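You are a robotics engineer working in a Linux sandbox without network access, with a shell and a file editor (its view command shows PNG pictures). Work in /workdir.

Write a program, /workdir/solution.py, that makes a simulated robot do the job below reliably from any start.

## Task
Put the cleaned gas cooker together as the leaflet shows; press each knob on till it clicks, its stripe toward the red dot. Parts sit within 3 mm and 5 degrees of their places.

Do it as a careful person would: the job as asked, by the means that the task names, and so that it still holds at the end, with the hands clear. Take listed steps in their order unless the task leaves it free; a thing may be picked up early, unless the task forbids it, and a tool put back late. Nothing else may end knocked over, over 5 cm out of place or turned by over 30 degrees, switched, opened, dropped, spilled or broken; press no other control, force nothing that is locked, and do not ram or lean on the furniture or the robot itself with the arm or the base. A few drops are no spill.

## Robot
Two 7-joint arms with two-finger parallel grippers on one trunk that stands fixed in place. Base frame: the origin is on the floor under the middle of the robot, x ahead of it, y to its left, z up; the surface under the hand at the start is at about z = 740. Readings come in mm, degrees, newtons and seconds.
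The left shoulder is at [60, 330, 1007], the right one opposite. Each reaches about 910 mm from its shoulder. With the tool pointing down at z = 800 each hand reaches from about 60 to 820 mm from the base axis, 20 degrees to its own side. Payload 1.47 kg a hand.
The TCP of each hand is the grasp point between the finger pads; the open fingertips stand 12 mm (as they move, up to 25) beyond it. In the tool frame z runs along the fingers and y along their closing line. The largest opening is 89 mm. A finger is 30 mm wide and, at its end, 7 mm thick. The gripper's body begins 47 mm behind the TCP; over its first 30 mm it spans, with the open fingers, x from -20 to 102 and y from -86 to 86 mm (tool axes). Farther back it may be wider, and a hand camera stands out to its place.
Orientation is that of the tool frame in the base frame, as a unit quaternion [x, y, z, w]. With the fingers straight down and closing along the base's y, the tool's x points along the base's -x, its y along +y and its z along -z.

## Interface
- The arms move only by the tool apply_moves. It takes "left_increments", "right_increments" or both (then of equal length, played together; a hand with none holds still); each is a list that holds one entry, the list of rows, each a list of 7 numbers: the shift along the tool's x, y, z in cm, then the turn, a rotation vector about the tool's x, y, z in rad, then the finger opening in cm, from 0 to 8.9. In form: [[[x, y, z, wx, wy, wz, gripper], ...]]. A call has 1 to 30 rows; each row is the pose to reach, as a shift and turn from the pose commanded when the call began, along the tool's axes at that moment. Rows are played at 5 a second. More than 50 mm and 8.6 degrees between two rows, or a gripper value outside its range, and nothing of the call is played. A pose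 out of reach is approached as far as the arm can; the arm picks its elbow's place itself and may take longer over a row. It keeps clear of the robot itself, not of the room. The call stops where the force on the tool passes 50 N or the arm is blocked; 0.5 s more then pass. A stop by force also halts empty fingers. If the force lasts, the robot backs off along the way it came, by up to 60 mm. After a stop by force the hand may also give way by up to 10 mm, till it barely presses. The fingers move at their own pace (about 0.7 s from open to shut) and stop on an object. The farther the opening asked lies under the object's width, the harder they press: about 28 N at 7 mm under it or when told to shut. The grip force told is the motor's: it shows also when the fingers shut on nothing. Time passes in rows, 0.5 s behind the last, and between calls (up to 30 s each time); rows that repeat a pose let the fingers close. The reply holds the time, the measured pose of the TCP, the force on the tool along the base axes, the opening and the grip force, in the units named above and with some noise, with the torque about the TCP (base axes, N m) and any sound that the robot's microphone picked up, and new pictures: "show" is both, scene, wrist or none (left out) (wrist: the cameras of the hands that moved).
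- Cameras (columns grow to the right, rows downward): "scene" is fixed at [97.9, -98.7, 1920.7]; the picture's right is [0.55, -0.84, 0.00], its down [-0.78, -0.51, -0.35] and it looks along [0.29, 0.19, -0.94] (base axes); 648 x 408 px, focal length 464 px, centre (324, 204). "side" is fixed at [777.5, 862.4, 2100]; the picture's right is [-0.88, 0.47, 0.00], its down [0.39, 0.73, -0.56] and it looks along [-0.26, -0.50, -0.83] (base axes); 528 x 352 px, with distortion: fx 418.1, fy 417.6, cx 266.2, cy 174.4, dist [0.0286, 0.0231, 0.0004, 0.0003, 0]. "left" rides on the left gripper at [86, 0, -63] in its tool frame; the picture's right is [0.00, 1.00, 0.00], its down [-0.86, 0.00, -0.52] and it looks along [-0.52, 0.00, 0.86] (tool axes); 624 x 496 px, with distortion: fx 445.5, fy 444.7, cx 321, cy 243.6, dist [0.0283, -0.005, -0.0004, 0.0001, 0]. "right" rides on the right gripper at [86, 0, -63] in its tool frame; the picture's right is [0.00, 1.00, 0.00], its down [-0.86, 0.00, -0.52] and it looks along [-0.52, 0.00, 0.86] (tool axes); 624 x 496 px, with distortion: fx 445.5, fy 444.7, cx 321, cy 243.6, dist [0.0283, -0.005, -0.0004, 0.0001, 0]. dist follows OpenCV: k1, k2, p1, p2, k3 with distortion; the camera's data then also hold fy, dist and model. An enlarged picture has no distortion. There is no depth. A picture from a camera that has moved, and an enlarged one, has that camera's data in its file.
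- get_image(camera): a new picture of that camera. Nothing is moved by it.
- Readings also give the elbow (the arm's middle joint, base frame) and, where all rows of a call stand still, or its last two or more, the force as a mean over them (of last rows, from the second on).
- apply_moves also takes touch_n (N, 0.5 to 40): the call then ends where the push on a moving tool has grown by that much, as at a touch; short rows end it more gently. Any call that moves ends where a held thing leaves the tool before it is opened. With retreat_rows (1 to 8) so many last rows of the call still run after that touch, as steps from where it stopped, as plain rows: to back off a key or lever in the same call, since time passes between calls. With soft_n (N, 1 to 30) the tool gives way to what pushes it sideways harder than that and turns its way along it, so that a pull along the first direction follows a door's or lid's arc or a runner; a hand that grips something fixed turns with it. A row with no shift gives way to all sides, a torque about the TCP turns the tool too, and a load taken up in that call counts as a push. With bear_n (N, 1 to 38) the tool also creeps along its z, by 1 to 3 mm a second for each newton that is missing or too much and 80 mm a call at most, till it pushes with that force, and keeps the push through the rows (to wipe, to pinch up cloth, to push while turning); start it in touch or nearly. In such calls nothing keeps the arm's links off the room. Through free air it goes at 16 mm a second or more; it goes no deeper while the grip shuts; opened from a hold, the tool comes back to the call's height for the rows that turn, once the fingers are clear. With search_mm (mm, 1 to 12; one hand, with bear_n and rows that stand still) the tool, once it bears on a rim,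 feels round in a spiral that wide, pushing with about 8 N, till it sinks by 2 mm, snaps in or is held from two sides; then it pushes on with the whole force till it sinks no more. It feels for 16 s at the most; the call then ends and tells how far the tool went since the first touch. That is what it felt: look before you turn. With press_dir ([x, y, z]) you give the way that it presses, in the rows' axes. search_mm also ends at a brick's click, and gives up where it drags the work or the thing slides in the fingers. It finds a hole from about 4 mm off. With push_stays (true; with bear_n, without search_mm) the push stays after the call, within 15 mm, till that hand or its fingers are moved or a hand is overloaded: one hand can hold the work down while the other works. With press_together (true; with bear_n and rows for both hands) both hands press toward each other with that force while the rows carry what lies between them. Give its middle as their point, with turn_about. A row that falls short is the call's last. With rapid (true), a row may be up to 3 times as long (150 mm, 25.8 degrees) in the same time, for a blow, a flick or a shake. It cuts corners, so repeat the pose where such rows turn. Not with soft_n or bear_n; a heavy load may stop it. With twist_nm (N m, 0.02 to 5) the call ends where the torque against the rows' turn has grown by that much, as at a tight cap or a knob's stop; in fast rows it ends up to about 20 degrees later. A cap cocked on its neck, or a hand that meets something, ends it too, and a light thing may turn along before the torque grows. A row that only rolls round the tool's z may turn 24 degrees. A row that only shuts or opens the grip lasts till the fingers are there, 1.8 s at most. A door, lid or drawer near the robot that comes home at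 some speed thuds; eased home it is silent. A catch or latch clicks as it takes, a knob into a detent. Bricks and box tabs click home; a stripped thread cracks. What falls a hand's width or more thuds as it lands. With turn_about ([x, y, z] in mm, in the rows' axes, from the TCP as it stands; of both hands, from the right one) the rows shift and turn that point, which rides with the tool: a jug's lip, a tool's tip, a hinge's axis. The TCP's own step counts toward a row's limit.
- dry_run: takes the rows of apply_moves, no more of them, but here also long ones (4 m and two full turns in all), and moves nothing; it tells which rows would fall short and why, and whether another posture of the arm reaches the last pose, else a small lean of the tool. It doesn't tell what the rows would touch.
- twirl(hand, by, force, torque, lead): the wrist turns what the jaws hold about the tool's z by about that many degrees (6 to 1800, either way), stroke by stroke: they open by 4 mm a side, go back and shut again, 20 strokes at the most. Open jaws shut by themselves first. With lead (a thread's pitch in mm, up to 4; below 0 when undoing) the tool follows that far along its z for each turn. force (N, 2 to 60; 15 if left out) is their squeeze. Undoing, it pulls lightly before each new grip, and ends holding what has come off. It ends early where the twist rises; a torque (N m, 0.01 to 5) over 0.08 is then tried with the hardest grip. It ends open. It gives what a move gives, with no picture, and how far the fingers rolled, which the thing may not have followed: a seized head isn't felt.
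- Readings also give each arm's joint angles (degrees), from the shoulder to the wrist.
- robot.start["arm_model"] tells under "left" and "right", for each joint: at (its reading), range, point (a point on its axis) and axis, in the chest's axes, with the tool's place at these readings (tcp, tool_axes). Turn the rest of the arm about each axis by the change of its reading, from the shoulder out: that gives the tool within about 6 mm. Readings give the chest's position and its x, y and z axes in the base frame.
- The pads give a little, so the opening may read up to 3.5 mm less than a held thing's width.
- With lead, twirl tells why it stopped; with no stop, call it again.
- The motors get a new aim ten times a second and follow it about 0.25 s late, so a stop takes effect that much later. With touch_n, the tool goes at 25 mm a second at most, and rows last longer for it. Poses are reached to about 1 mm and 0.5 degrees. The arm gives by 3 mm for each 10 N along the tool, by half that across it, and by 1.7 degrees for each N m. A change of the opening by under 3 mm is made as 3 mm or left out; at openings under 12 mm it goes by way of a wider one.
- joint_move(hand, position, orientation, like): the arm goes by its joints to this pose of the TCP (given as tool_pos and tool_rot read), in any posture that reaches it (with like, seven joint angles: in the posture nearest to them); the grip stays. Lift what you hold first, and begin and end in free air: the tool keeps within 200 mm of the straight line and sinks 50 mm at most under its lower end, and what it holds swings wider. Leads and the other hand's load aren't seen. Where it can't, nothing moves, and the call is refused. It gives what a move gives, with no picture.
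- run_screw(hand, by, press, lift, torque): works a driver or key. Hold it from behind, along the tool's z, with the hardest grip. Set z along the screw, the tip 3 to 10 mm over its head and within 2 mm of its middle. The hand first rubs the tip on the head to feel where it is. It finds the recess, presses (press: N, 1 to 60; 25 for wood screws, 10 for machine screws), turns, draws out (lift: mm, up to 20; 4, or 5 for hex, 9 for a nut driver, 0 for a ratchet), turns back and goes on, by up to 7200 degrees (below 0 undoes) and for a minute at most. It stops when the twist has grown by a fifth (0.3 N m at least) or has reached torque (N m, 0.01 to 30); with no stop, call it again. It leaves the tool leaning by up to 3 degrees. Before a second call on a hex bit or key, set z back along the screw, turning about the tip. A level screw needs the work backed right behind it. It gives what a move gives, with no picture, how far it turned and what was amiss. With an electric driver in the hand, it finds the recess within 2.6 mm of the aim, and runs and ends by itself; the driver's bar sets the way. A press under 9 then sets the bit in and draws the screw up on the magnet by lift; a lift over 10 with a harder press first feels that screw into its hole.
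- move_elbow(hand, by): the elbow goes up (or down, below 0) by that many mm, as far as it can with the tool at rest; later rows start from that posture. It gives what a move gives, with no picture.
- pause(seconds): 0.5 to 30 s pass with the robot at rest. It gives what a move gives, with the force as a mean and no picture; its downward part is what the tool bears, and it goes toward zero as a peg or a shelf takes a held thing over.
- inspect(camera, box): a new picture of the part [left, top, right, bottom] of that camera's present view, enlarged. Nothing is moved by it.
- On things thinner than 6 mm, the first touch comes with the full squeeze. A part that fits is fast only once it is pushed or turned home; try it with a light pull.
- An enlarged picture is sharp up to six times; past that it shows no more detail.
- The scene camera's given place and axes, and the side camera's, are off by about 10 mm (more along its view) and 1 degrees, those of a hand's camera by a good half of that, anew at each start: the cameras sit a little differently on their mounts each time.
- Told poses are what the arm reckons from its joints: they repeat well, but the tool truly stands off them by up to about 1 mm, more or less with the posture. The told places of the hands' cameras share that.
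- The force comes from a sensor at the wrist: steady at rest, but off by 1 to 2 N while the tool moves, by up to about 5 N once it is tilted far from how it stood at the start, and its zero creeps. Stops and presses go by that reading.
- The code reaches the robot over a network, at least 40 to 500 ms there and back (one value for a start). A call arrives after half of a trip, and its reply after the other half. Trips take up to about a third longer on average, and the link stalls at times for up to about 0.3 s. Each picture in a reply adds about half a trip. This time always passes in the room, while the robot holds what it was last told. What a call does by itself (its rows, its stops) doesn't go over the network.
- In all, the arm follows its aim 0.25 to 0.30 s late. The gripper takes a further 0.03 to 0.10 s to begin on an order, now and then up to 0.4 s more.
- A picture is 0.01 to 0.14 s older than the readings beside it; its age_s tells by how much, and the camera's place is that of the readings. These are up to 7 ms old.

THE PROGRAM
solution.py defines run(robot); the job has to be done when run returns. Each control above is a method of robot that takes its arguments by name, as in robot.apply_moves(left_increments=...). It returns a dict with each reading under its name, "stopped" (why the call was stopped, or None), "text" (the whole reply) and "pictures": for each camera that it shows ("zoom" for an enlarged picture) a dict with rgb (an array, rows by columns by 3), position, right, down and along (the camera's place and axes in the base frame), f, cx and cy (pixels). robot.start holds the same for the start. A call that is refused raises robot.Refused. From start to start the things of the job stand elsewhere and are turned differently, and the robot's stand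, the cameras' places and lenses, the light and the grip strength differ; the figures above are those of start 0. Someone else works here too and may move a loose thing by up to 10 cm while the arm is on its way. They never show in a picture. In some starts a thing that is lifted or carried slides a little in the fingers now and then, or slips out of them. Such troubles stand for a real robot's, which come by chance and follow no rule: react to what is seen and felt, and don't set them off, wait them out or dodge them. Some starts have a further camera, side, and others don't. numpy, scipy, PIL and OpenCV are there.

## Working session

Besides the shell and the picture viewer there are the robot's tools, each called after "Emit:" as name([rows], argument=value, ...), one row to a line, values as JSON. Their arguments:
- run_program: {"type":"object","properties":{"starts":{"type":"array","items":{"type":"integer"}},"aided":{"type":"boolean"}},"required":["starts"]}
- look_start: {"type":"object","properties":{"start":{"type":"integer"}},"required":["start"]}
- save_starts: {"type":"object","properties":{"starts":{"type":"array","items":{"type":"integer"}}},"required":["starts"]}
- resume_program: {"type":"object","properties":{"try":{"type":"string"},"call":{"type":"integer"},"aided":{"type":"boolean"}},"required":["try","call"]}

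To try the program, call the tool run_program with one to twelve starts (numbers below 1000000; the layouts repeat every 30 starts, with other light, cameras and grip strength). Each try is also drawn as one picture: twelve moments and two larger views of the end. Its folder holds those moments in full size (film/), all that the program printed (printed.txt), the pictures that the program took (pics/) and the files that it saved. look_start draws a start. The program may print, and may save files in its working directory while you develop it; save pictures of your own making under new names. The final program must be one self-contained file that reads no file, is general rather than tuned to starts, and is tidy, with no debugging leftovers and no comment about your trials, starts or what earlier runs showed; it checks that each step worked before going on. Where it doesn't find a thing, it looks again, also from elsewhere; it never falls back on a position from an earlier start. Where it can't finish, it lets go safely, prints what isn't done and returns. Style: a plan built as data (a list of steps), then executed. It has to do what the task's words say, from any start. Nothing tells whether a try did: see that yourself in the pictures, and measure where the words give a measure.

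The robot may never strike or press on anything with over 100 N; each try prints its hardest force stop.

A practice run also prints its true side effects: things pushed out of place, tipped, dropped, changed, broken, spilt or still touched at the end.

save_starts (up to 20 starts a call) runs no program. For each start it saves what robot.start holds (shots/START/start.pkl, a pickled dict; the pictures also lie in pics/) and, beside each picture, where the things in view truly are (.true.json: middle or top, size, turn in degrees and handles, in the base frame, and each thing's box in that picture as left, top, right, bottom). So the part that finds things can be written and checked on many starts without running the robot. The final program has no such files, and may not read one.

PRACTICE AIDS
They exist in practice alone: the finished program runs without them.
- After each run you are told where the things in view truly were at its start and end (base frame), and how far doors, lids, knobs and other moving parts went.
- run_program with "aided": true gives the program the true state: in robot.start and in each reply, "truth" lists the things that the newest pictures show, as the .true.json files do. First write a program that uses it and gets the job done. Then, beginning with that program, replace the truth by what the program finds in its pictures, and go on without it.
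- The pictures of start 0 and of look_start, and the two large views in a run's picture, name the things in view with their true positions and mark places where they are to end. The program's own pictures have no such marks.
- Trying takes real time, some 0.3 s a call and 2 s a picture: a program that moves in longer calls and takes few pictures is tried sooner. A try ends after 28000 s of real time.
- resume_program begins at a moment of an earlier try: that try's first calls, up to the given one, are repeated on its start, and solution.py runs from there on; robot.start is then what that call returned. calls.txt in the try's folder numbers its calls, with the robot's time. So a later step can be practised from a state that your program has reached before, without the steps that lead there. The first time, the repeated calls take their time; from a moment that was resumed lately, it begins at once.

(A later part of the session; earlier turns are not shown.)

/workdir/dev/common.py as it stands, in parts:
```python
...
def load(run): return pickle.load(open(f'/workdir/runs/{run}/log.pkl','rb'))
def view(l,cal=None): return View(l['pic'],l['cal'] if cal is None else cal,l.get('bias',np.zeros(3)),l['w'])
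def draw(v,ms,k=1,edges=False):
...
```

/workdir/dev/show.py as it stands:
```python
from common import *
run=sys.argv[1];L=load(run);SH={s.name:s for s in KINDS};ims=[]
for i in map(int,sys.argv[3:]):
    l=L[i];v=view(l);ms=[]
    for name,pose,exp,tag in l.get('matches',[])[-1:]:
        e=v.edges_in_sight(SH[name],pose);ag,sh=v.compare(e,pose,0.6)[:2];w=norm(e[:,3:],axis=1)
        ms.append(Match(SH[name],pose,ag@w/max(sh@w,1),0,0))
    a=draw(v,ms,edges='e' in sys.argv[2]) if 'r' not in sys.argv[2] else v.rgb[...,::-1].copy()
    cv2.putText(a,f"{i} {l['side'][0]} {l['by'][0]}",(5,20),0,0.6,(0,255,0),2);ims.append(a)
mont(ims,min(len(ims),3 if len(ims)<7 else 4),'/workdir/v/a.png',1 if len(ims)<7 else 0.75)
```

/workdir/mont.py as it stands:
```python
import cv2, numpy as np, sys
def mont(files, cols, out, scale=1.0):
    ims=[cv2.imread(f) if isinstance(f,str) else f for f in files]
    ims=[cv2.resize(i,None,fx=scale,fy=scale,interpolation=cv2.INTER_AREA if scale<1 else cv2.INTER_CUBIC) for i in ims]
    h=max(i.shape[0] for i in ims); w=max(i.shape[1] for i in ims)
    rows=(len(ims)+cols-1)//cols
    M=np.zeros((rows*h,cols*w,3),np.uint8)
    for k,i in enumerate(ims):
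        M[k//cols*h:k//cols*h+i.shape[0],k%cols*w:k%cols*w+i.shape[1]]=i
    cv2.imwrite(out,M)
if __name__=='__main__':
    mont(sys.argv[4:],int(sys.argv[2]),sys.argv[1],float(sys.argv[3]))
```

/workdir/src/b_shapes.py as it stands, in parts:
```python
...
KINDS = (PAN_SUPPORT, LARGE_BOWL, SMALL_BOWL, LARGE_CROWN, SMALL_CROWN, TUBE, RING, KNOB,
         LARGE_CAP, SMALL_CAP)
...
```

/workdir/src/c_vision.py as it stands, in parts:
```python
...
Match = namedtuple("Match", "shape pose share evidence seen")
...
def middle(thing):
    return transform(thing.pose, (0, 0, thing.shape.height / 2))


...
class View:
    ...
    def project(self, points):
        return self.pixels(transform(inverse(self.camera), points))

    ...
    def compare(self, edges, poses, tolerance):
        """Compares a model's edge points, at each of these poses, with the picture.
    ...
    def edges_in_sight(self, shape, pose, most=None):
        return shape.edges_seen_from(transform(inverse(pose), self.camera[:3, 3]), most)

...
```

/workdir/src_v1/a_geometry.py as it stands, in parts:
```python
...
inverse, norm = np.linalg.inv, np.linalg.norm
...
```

```bash
cd /workdir; cat > dev/n.sh <<'E'
#!/bin/bash
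# the unusual lines of a run's notes
for r in "$@"; do echo "== $r"; grep -E '!!|DROP|hunt|tipped|relay|meeting|offered|searched' /workdir/runs/$r/notes.txt | sed 's/array(//g; s/np.float64(//g; s/  */ /g' | cut -c1-${W:-300}; done
E
chmod +x dev/n.sh; dev/n.sh 015_start1 015_start2
```

```text
== 015_start1
[23] !! small drip bowl: let go on purpose
[23] DROP small drip bowl [623. 199.8 850.4]
[25] hunt small drip bowl [623. 199.8 770.2] scan [([623.2, 200. , 813.4]), 0, 0.81), 1129)] truth [[624.0, 200.0, 813.0]]
[27] hunt small drip bowl [623.2 200. 813.4] examine [([623.1, 200.2, 813.4]), 0, 0.84), 1178)] truth [[624.0, 200.0, 813.0]]
[33] !! mixing tube: let go on purpose
[33] DROP mixing tube [548.3 -30.2 852.7]
[35] hunt mixing tube [548.3 -30.2 770.2] scan [([511.7, -45.3, 818.2]), 0, 0.66), 208), ([660.1, 20.4, 810.3]), 70, 0.31), 41), ([571.8, -38.1, 826.1]), 90, 0.3), 30)] truth [[433.0, 307.0, 756.0], [512.0, -45.0, 818.0]]
[37] hunt mixing tube [511.7 -45.3 818.2] examine [([511.5, -45.1, 818.4]), 0, 0.77), 259)] truth [[433.0, 307.0, 756.0], [512.0, -45.0, 818.0]]
[53] relay small burner cap right [ 415. -394.3 740.2] 0.0
[58] !! small burner cap: it has been moved
[60] !! small burner cap: let go on purpose
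[60] DROP small burner cap [622.5 198.8 870.1]
[62] hunt small burner cap [622.5 198.8 770.2] scan [([594.7, 172. , 836.8]), 53, 0.53), 120), ([700.2, 149. , 814. ]), 76, 0.53), 94), ([707.9, 97.4, 816.7]), 104, 0.56), 79)] truth [[595.0, 172.0, 836.0]]
[64] hunt small burner cap [594.7 172. 836.8] examine [([594.7, 171.9, 836.9]), 53, 0.63), 163)] truth [[595.0, 172.0, 836.0]]
[70] !! large burner cap: let go on purpose
[70] DROP large burner cap [461.5 471.7 784. ]
[72] hunt large burner cap [461.5 471.7 770.2] scan [([441.4, 518.7, 749.2]), 2, 0.69), 244), ([354.6, 593.2, 765.1]), 107, 0.49), 96), ([358.2, 505.8, 767.1]), 62, 0.39), 63)] truth [[441.0, 519.0, 748.0]]
[74] hunt large burner cap [441.4 518.7 749.2] examine [([441.1, 519. , 747.7]), 1, 0.75), 271)] truth [[441.0, 519.0, 748.0]]
[78] !! large burner cap: it may not sit right
[80] hunt large burner cap [623.1 -0.9 770.2] scan [([622.9, -0.6, 843.2]), 2, 0.61), 197), ([694.1, -22.7, 824. ]), 72, 0.36), 46), ([694.3, 47.6, 825.6]), 73, 0.34), 38)] truth [[624.0, 0.0, 844.0]]
[82] hunt large burner cap [622.7 -1.2 846.8] examine [([623.2, -0.6, 843.6]), 2, 0.67), 225)] truth [[624.0, 0.0, 844.0]]
[88] !! pan support: let go on purpose
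[88] DROP pan support [622. -0.6 891. ]
[90] hunt pan support [622. -0.6 770.2] scan [([631.6, -52.3, 853.4]), 21, 0.56), 1045)] truth [[623.0, 200.0, 832.0], [633.0, -52.0, 853.0]]
[92] hunt pan support [631.6 -52.3 853.4] examine [([631.5, -52.3, 853. ]), 21, 0.55), 1036)] truth [[623.0, 200.0, 832.0], [633.0, -52.0, 853.0]]
[102] !! knob ring: let go on purpose
[102] DROP knob ring [510.7 200. 880.1]
[104] hunt knob ring [510.7 200. 770.2] scan [([474.6, 210.7, 791.5]), 106, 0.4), 98), ([479.7, 246.6, 808.5]), 74, 0.38), 89), ([544.5, 160.7, 834.7]), 94, 0.38), 89)] truth [[473.0, 218.0, 764.0], [511.0, 0.0, 806.0]]
[106] hunt knob ring [474.6 210.7 791.5] examine [([480.1, 216.1, 783.3]), 85, 0.4), 101)] truth [[473.0, 218.0, 764.0], [511.0, 0.0, 806.0]]
[108] hunt knob ring [479.7 246.6 808.5] examine [([484.8, 240.2, 810.7]), 95, 0.51), 173)] truth [[473.0, 218.0, 764.0], [511.0, 0.0, 806.0]]
[110] hunt knob ring [544.5 160.7 834.7] examine [([551.4, 164.8, 828.5]), 88, 0.5), 170)] truth [[473.0, 218.0, 764.0], [511.0, 0.0, 806.0]]
[112] hunt knob ring [404.5 210.2 770.2] scan [([534.5, 236. , 829.8]), 106, 0.47), 149), ([315. , 306.3, 762.5]), 73, 0.44), 133), ([355.2, 299. , 766.6]), 72, 0.36), 75)] truth [[473.0, 218.0, 764.0], [511.0, 0.0, 806.0]]
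[114] hunt knob ring [534.5 236. 829.8] examine [([544.5, 240.3, 820.5]), 80, 0.34), 55)] truth [[473.0, 218.0, 764.0], [511.0, 0.0, 806.0]]
[116] hunt knob ring [315. 306.3 762.5] examine [([321.3, 301.4, 758.3]), 97, 0.4), 102)] truth [[473.0, 218.0, 764.0], [511.0, 0.0, 806.0]]
[118] hunt knob ring [355.2 299. 766.6] examine [([352. , 292.8, 765.9]), 82, 0.54), 194)] truth [[473.0, 218.0, 764.0], [511.0, 0.0, 806.0]]
[118] tipped knob ring left [356. 292.8 765.4] 90.00000000000001
[119] !! knob ring: it is not where it was seen
[121] hunt knob ring [352. 292.8 770.2] scan [([350. , 162.5, 765.8]), 93, 0.56), 214), ([290.3, 384.4, 757.3]), 75, 0.47), 155), ([474.3, 198.1, 827.4]), 70, 0.47), 150)] truth [[473.0, 218.0, 764.0], [511.0, 0.0, 806.0]]
[123] hunt knob ring [350. 162.5 765.8] examine [([345.9, 167.5, 772.3]), 86, 0.45), 134)] truth [[473.0, 218.0, 764.0], [511.0, 0.0, 806.0]]
[125] hunt knob ring [474.3 198.1 827.4] examine [([481.7, 206. , 829.7]), 92, 0.44), 126)] truth [[473.0, 218.0, 764.0], [511.0, 0.0, 806.0]]
[127] hunt knob ring [350.2 248.7 765.2] examine [([351.4, 243.4, 756.1]), 79, 0.3), 32)] truth [[473.0, 218.0, 764.0], [511.0, 0.0, 806.0]]
[129] hunt knob ring [404.5 210.2 770.2] scan [([535., 174., 828.]), 106, 0.46), 142), ([315.6, 304.9, 764.7]), 73, 0.46), 141), ([393.3, 89.3, 757.4]), 43, 0.32), 56)] truth [[473.0, 218.0, 764.0], [511.0, 0.0, 806.0]]
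[131] hunt knob ring [535. 174. 828.] examine [([542.2, 167.1, 814.6]), 88, 0.44), 130)] truth [[473.0, 218.0, 764.0], [511.0, 0.0, 806.0]]
[133] hunt knob ring [315.6 304.9 764.7] examine [([321.9, 307.1, 756.3]), 97, 0.38), 85)] truth [[473.0, 218.0, 764.0], [511.0, 0.0, 806.0]]
[135] hunt knob ring [469.6 240.6 778.8] examine [([472.4, 231.4, 766.8]), 96, 0.49), 159)] truth [[473.0, 218.0, 764.0], [511.0, 0.0, 806.0]]
[135] !! knob ring: no hand can get hold of it
[137] hunt knob ring [472.4 231.4 770.2] scan [([482. , 112.8, 820. ]), 90, 0.45), 139), ([546.8, 159.6, 825.6]), 105, 0.46), 138), ([353.6, 360.2, 758.6]), 69, 0.45), 136)] truth [[473.0, 218.0, 764.0], [511.0, 0.0, 806.0]]
[139] hunt knob ring [546.2 170.9 828.1] examine [([551.7, 169.5, 829.3]), 88, 0.47), 145)] truth [[473.0, 218.0, 764.0], [511.0, 0.0, 806.0]]
[141] hunt knob ring [360.8 328.3 768.3] examine [([356.6, 336.3, 751.6]), 79, 0.64), 258)] truth [[473.0, 218.0, 764.0], [511.0, 0.0, 806.0]]
[141] tipped knob ring left [349.7 321.4 766.1] 105.00000000000001
[142] !! knob ring: it is not where it was seen
[144] hunt knob ring [353.6 321.4 770.2] scan [([476.7, 262.2, 817.7]), 109, 0.71), 321), ([256.1, 417.3, 758.7]), 69, 0.58), 244), ([348.7, 388.2, 766.8]), 96, 0.53), 190)] truth [[473.0, 218.0, 764.0], [511.0, 0.0, 806.0]]
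[146] hunt knob ring [474.7 232.2 823. ] examine [([482.4, 224. , 823.1]), 90, 0.5), 164)] truth [[473.0, 218.0, 764.0], [511.0, 0.0, 806.0]]
[146] tipped knob ring left [486.4 224. 823.1] 75.00000000000003
[147] !! knob ring: it is not where it was seen
[149] hunt knob ring [482.4 224. 770.2] scan [([546.2, 169.1, 832.7]), 103, 0.5), 166), ([483.7, 94.1, 812.7]), 80, 0.48), 164), ([360.4, 343.5, 765.2]), 62, 0.48), 161)] truth [[473.0, 218.0, 764.0], [511.0, 0.0, 806.0]]
[151] hunt knob ring [546.2 169.1 832.7] examine [([551.7, 163.4, 830.4]), 88, 0.46), 143)] truth [[473.0, 218.0, 764.0], [511.0, 0.0, 806.0]]
[151] !! knob ring: no hand can get hold of it
[151] !! Not done knob ring small
[153] !! knob: let go on purpose
[153] DROP knob [509.8 0.4 852.1]
[155] hunt knob [509.8 0.4 770.2] scan [([454.1, 52.9, 751.5]), 144, 0.36), 43), ([515.9, -6.2, 830.2]), 159, 0.36), 36), ([559.4, -33.7, 828.1]), 101, 0.32), 26)] truth [[414.0, 146.0, 753.0], [453.0, 59.0, 753.0]]
[157] hunt knob [455.8 56.3 756.9] examine [([451.9, 58.5, 752.7]), 128, 0.53), 105)] truth [[414.0, 146.0, 753.0], [453.0, 59.0, 753.0]]
[161] !! cpu 592 pictures 162
== 015_start2
[22] !! small drip bowl: it is not where it was seen
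[24] hunt small drip bowl [469.3 323. 770. ] scan [([416., 404., 748.]), 0, 0.9), 1301)] truth [[416.0, 404.0, 747.0]]
[26] hunt small drip bowl [416. 404. 748.] examine [([416. , 403.9, 747.4]), 0, 0.93), 1355)] truth [[416.0, 404.0, 747.0]]
[26] !! DRY right [ 291. -602. 1078.] [348. 365. 794.] [-49. 356. 318. -0.] [ 76. 640. -16. 44.] [-32.1, -24.8, -13.7, 121.9, -5.9, 82.2, 5.9] 38 right hand would fall short: row 16, 17, 18, 19 (row 16: the arm would meet the other arm; short by 7.0 mm and 1.0 degrees; no clear posture reaches the l
[28] !! small drip bowl: let go on purpose
[28] DROP small drip bowl [572.4 149.6 849.1]
[30] hunt small drip bowl [572.4 149.6 770. ] scan [([572.5, 150.3, 813.4]), 0, 0.8), 1106)] truth [[572.0, 150.0, 813.0]]
[32] hunt small drip bowl [572.5 150.3 813.4] examine [([572.4, 150.2, 813.4]), 0, 0.83), 1154)] truth [[572.0, 150.0, 813.0]]
[38] !! mixing tube: let go on purpose
[38] DROP mixing tube [474.5 -89.8 851.2]
[40] hunt mixing tube [474.5 -89.8 770. ] scan [([351. , -67.5, 756.4]), 3, 0.62), 190), ([609.7, -25.3, 811.2]), 109, 0.33), 51), ([541.5, -80.2, 818.4]), 81, 0.28), 22)] truth [[351.0, -67.0, 756.0], [414.0, -8.0, 753.0]]
[42] hunt mixing tube [351. -67.5 756.4] examine [([351.3, -67.4, 756.1]), 0, 0.76), 253)] truth [[351.0, -67.0, 756.0], [414.0, -8.0, 753.0]]
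[42] !! mixing tube: no hand can get hold of it
[44] hunt mixing tube [355.6 -65.9 770. ] scan [([351. , -67.4, 757. ]), 1, 0.7), 241), ([ 244.3, -180.6, 752.5]), 118, 0.3), 32), ([ 264.8, -176.4, 752.8]), 116, 0.29), 26)] truth [[351.0, -67.0, 756.0], [414.0, -8.0, 753.0]]
[46] hunt mixing tube [354. -69. 772.8] examine [([351.3, -67.8, 755.7]), 1, 0.77), 257)] truth [[351.0, -67.0, 756.0], [414.0, -8.0, 753.0]]
[48] hunt mixing tube [ 244.3 -180.6 752.5] examine [([ 241.4, -176.7, 744.4]), 95, 0.21), -25), ([ 239.3, -177.1, 747.7]), 81, 0.19), -38)] truth [[351.0, -67.0, 756.0], [414.0, -8.0, 753.0]]
[50] hunt mixing tube [355.1 -60. 770. ] scan [([351.3, -67.4, 757.2]), 1, 0.68), 231), ([ 249.2, -176.8, 750.7]), 73, 0.33), 46), ([421. , -64.3, 813.4]), 89, 0.27), 15)] truth [[351.0, -67.0, 756.0], [414.0, -8.0, 753.0]]
[52] hunt mixing tube [ 249.2 -176.8 750.7] examine [([ 243.7, -172.9, 744.7]), 97, 0.2), -28), ([ 246.6, -174.5, 750.7]), 65, 0.19), -35)] truth [[351.0, -67.0, 756.0], [414.0, -8.0, 753.0]]
[54] hunt mixing tube [ 354.9 -280. 770. ] scan [([ 222.6, -361.4, 750.1]), 114, 0.33), 52), ([ 287.8, -388.9, 749.7]), 77, 0.32), 43), ([ 267.7, -405.7, 748.9]), 112, 0.3), 31)] truth [[351.0, -67.0, 756.0], [414.0, -8.0, 753.0]]
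[56] hunt mixing tube [ 287.8 -388.9 749.7] examine [([ 282.4, -387.6, 754.9]), 94, 0.31), 34), ([ 281. , -389.1, 755.2]), 66, 0.3), 33)] truth [[351.0, -67.0, 756.0], [414.0, -8.0, 753.0]]
[56] !! mixing tube: it was not found
[56] !! Not done mixing tube large
[78] !! knob ring: let go on purpose
[78] DROP knob ring [445.5 -45.2 880.2]
[80] hunt knob ring [445.5 -45.2 770. ] scan [([432. , -39.2, 806. ]), 2, 0.61), 304), ([572.7, -50. , 826.1]), 4, 0.42), 138), ([ 542.8, -125.5, 830.8]), 90, 0.36), 74)] truth [[352.0, 217.0, 744.0], [432.0, -39.0, 806.0]]
[82] hunt knob ring [432. -39.2 806. ] examine [([431.9, -39.2, 805.9]), 0, 0.72), 388)] truth [[352.0, 217.0, 744.0], [432.0, -39.0, 806.0]]
[88] !! knob ring: let go on purpose
[88] DROP knob ring [363.5 209.3 819. ]
[90] hunt knob ring [363.5 209.3 770. ] scan [([351.2, 214.4, 744.6]), 9, 0.66), 343), ([490.9, 124.4, 819. ]), 74, 0.49), 162), ([429.1, 200.5, 816.4]), 104, 0.46), 140)] truth [[352.0, 215.0, 744.0], [460.0, -50.0, 806.0]]
[92] hunt knob ring [351.2 214.4 744.6] examine [([352.1, 214.8, 743.8]), 1, 0.77), 431)] truth [[352.0, 215.0, 744.0], [460.0, -50.0, 806.0]]
[102] !! knob: let go on purpose
[102] DROP knob [460.1 -49.7 852.4]
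[104] hunt knob [460.1 -49.7 770. ] scan [([ 329.5, -113.1, 762.1]), 55, 0.37), 49), ([466.9, -56.8, 837. ]), 159, 0.38), 42), ([576.3, -44.8, 823.7]), 144, 0.33), 30)] truth [[320.0, -122.0, 753.0], [461.0, 150.0, 824.0]]
[106] hunt knob [ 329.5 -113.1 762.1] examine [([ 320.2, -122.5, 752.9]), 126, 0.69), 171)] truth [[320.0, -122.0, 753.0], [461.0, 150.0, 824.0]]
[106] tipped knob right [ 328. -115.1 760.6] 120.00000000000001
[109] meeting [[ -0.2 -1. 0. 462.1]
[110] offered knob share 0.35 seen 1.00 [ 0.4 0.2 0.3 5.1 -1.4 0. ] [-29.7, 9.8, 36.7, 127.8, 61.9, 67.4, -30.7]
[118] !! knob: it did not go into its place
[121] !! knob: it is not where it was seen
[123] hunt knob [463.5 51.5 770. ] scan [([463.2, 51.5, 815. ]), 1, 0.73), 177), ([570.1, -40.7, 832.1]), 130, 0.43), 57), ([466.8, -42.3, 833.3]), 157, 0.41), 53)] truth [[463.0, 52.0, 815.0], [461.0, 150.0, 824.0]]
[125] hunt knob [463.2 51.5 815. ] examine [([463.4, 51.5, 814.9]), 1, 0.79), 210)] truth [[463.0, 52.0, 815.0], [461.0, 150.0, 824.0]]
[129] !! cpu 360 pictures 130
```

```bash
cd /workdir/dev && python3 show.py 015_start1 r 103 104 105 106 134 135 && cp ../v/a.png ../v/b.png && python3 show.py 015_start2 r 39 40 106 108 109 110; grep -E "^\[(5[3-9]|7[4-8])\]" ../runs/015_start1/notes.txt | cut -c1-200;  grep -E -A8 "^\[109\] meeting" ../runs/015_start2/notes.txt | cut -c1-200; grep -E "^\[(11[0-9]|12[01])\]" ../runs/015_start2/notes.txt | cut -c1-200
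```

```text
[53] seat0 small burner crown share 0.84 seen 1.00 [ 0.1 -0.   0.   0.   0.   0.2]
[53] seat1 small burner crown share 0.84 seen 1.00 [ 0.   0.2 -0.2  0.6  0.2  0.2]
[53] relay small burner cap right [ 415.  -394.3  740.2] 0.0
[54] see small burner cap share 0.71 seen 1.00 [-0.4  0.4  0.   0.   0.   0. ]
[55] see small burner cap share 0.69 seen 1.00 [-0.   0.1  0.   0.   0.   0. ]
[55] gripped 50.4 [ 0.7  0.1 -0.5 -0.  -0.  -0.1]
[56] held small burner cap share 0.79 seen 0.73 [-0.5  0.1 -0.4 -0.   0.4 -0. ]
[56] lowered [ 0.7 -0.1  0.5 -0.   0.3 -0. ] [0.6, 0.4, -0.1]
[56] direct small burner cap left [512.3  99.9 802.2] 0.0
[57] see small burner cap share 0.60 seen 1.00 [2.  1.4 0.  0.  0.  0. ]
[58] see small burner cap share 0.83 seen 1.00 [-2.5 -1.1  0.   0.   0.   0. ]
[58] !! small burner cap: it has been moved
[58] direct small burner cap left [512.6 100.5 802.2] 8.000000000000027
[59] see small burner cap share 0.79 seen 1.00 [-0.2  0.1  0.   0.   0.  -0. ]
[74] hunt large burner cap [441.4 518.7 749.2] examine [(array([441.1, 519. , 747.7]), 1, np.float64(0.75), 271)] truth [[441.0, 519.0, 748.0]]
[74] direct large burner cap left [441.2 519.  739.9] 0.0
[75] see large burner cap share 0.81 seen 1.00 [-0.1  0.3  0.  -0.  -0.  -0. ]
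[76] see large burner cap share 0.63 seen 1.00 [-0.1  0.   0.  -0.  -0.  -0. ]
[76] gripped 58.8 [-0.4  0.1  0.3 -0.  -0.   0.3]
[77] held large burner cap share 0.78 seen 0.75 [-0.4  0.2 -0.1  0.1  1.   0.1]
[77] lowered [ 1.2  0.1  2.3 -0.1  0.1  0. ] [0.5, -0.4, 0.0]
[77] in [ 1.2  0.1  2.3 -0.1  0.1  0. ] None
[78] seat0 large burner cap share 0.55 seen 1.00 [-1.8  1.   0.   0.   0.   0. ]
[78] seat1 large burner cap share 0.59 seen 1.00 [-0.9  1.6  0.8  4.1 -1.2  0. ]
[78] !! large burner cap: it may not sit right
[109] meeting [[ -0.2  -1.    0.  462.1]
 [ -0.5   0.1   0.9  27.2]
 [ -0.9   0.1  -0.5 911.4]
 [  0.    0.    0.    1. ]] [[  1.    0.1  -0.1 466.8]
 [ -0.1  -0.5  -0.9  69.3]
 [ -0.1   0.9  -0.5 918.6]
 [  0.    0.    0.    1. ]] [-86.1, -28.9, 104.8, 130.1, 101.1, 75.2, 60.4]
[110] offered knob share 0.35 seen 1.00 [ 0.4  0.2  0.3  5.1 -1.4  0. ] [-29.7, 9.8, 36.7, 127.8, 61.9, 67.4, -30.7]
[110] gripped 12.5 [ 0.5  0.1 -0.   0.1  0.   0.7]
[110] offered knob share 0.35 seen 1.00 [ 0.4  0.2  0.3  5.1 -1.4  0. ] [-29.7, 9.8, 36.7, 127.8, 61.9, 67.4, -30.7]
[110] gripped 12.5 [ 0.5  0.1 -0.   0.1  0.   0.7]
[111] held knob share 0.69 seen 0.60 [-0.  -0.   0.8 -0.6 -1.7 -1.7]
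[111] lowered [ 0.6  0.4 -0.2 -0.1  0.3  0.2] [0.0, -0.7, 0.0]
[111] direct knob left [463.2  49.9 802. ] 0.0
[112] see knob share 0.63 seen 1.00 [-0.1  0.7  0.   0.   0.   7.4]
[113] see knob share 0.52 seen 0.66 [ 0.5  1.5  0.   0.   0.  -4.2]
[113] gripped 12.0 [ 1.2  1.3 -0.3  0.1 -0.3 -4.2]
[114] held knob share 0.63 seen 0.69 [-0.1 -0.1  0.2 -3.  -1.8  0.9]
[114] lowered [ 0.2 -0.4  0.7 -0.  -0.  -0. ] [0.2, -0.6, 0.5]
[114] in [ 1.1 -1.1 -1.2  0.2 -0.1 -0.2] None
[115] held knob share 0.58 seen 0.69 [-0.5 -0.   0.3 -3.1 -1.1  0.8]
[115] lowered [-0.   0.   0.3  0.1 -0.  -0. ] [0.3, -0.7, 0.7]
[115] in [ 1.  -0.7 -1.4  0.2 -0.3 -0. ] None
[116] held knob share 0.60 seen 0.53 [ 1.1  0.4  1.8  2.2 -8.7 -2. ]
[117] held knob share 0.61 seen 0.61 [-1.5  0.1 -0.7 -1.8  7.1  2.3]
[118] held knob share 0.61 seen 0.69 [-0.3 -0.1 -0.3 -3.2  0.4  1.1]
[118] lowered [ 0.2 -0.2  1.4 -0.  -0.  -0. ] [0.0, -0.5, 0.7]
[118] in [ 0.7 -0.1 -0.7  0.3 -0.5 -0.2] None
[118] !! knob: it did not go into its place
[119] held knob share 0.68 seen 0.60 [ 0.1  0.2 -0.   0.7 -0.5 -2.1]
[119] lowered [ 0.1 -1.   0.7  0.2 -0.2 -0.2] [0.1, -0.5, 0.2]
[119] direct knob right [463.4  52.1 802. ] 0.0
[120] see knob share 0.62 seen 1.00 [ 0.1 -0.6  0.   0.   0.   3.3]
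[121] see knob share 0.33 seen 0.73 [ 1.3  3.9  0.   0.   0.  -1.4]
[121] !! knob: it is not where it was seen
```

View /workdir/v/b.png

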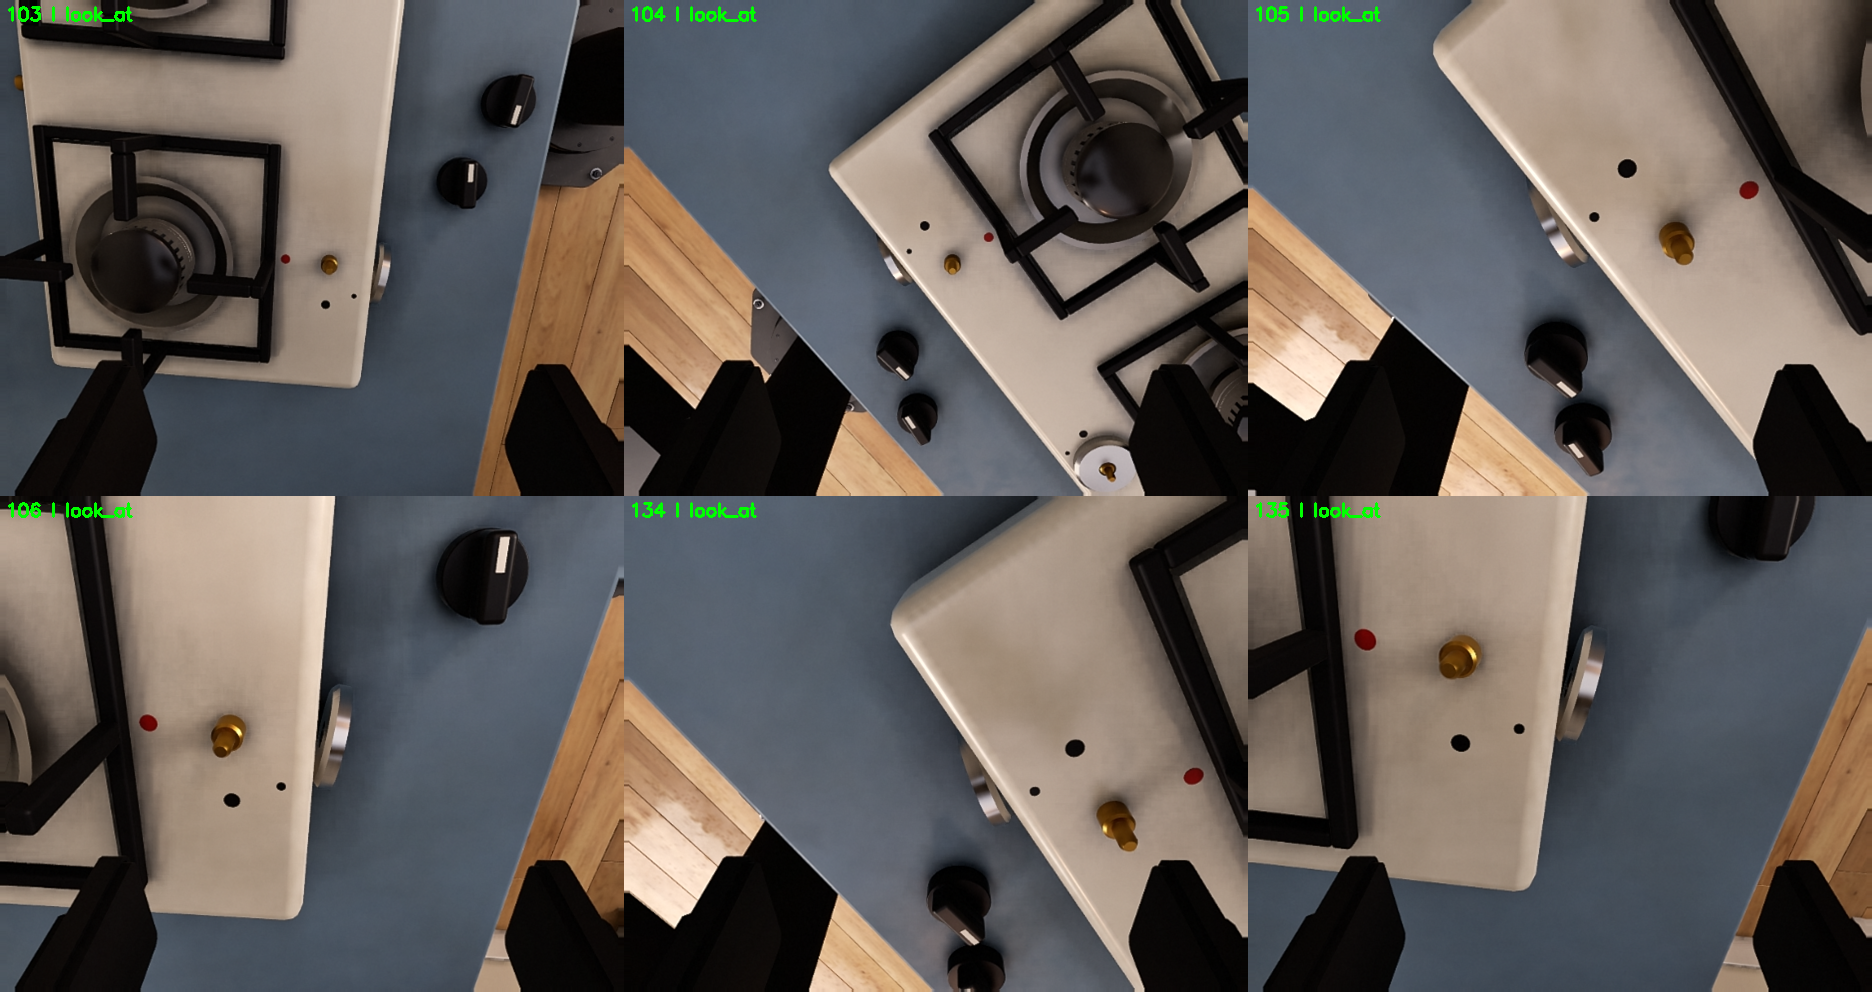

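View /workdir/v/a.png

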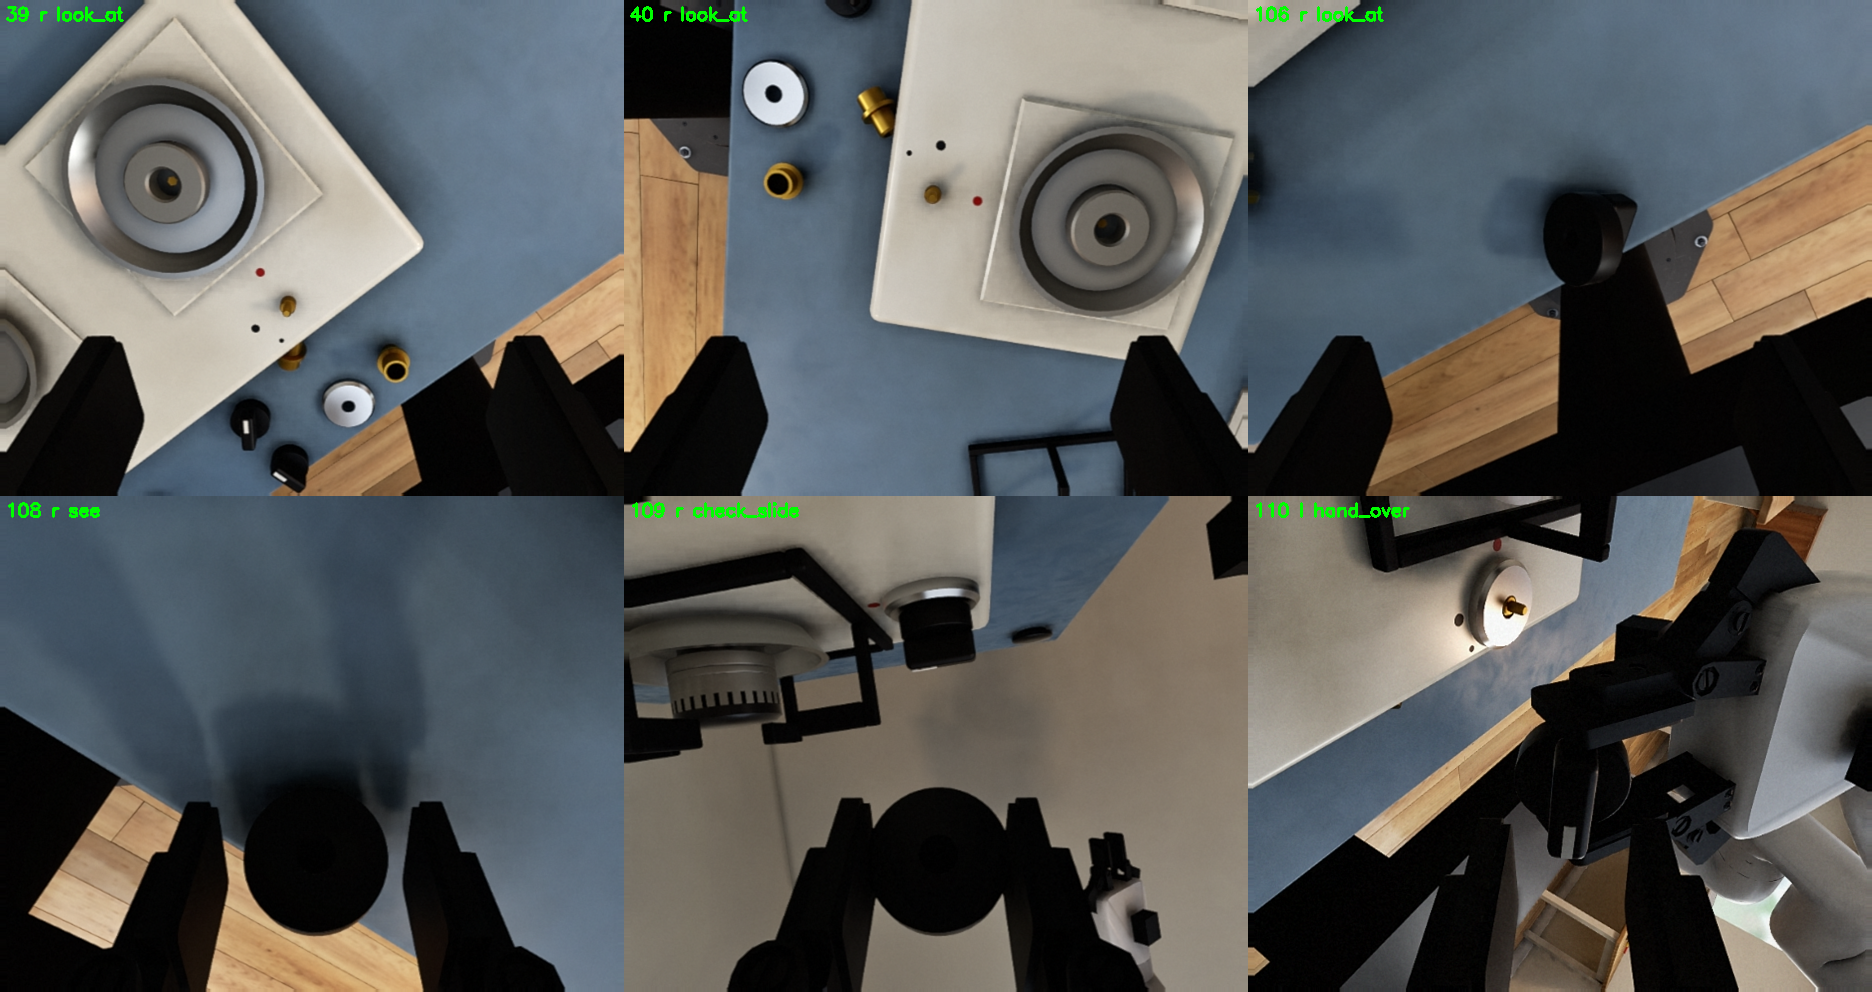

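```bash
cd /workdir/dev && cat > show.py <<'E'
from common import *
run=sys.argv[1];L=load(run);SH={s.name:s for s in KINDS};ims=[]
for i in map(int,sys.argv[3:]):
    l=L[i];v=view(l);ms=[]
    for name,pose,exp,tag in l.get('matches',[])[-1:]:
        e=v.edges_in_sight(SH[name],pose);ag,sh=v.compare(e,pose,0.6)[:2];w=norm(e[:,3:],axis=1)
        ms.append(Match(SH[name],pose,ag@w/max(sh@w,1),0,0))
    k=2 if 'z' in sys.argv[2] else 1
    a=draw(v,ms,k,edges='e' in sys.argv[2]) if 'r' not in sys.argv[2] else cv2.resize(v.rgb[...,::-1].copy(),None,fx=k,fy=k)
    if k==2:
        c=np.clip(v.project(middle(ms[0]))*2,[312,248],[936,744]).astype(int);a=a[c[1]-248:c[1]+248,c[0]-312:c[0]+312].copy()
    cv2.putText(a,f"{i} {l['side'][0]} {l['by'][0]}",(5,20),0,0.6,(0,255,0),2);ims.append(a)
mont(ims,min(len(ims),3 if len(ims)<7 else 4),'/workdir/v/a.png',0.8 if len(ims)<7 else 0.7)
E
python3 show.py 015_start1 ez 57 58 78 54 76 77
```

```text
(no output)
```

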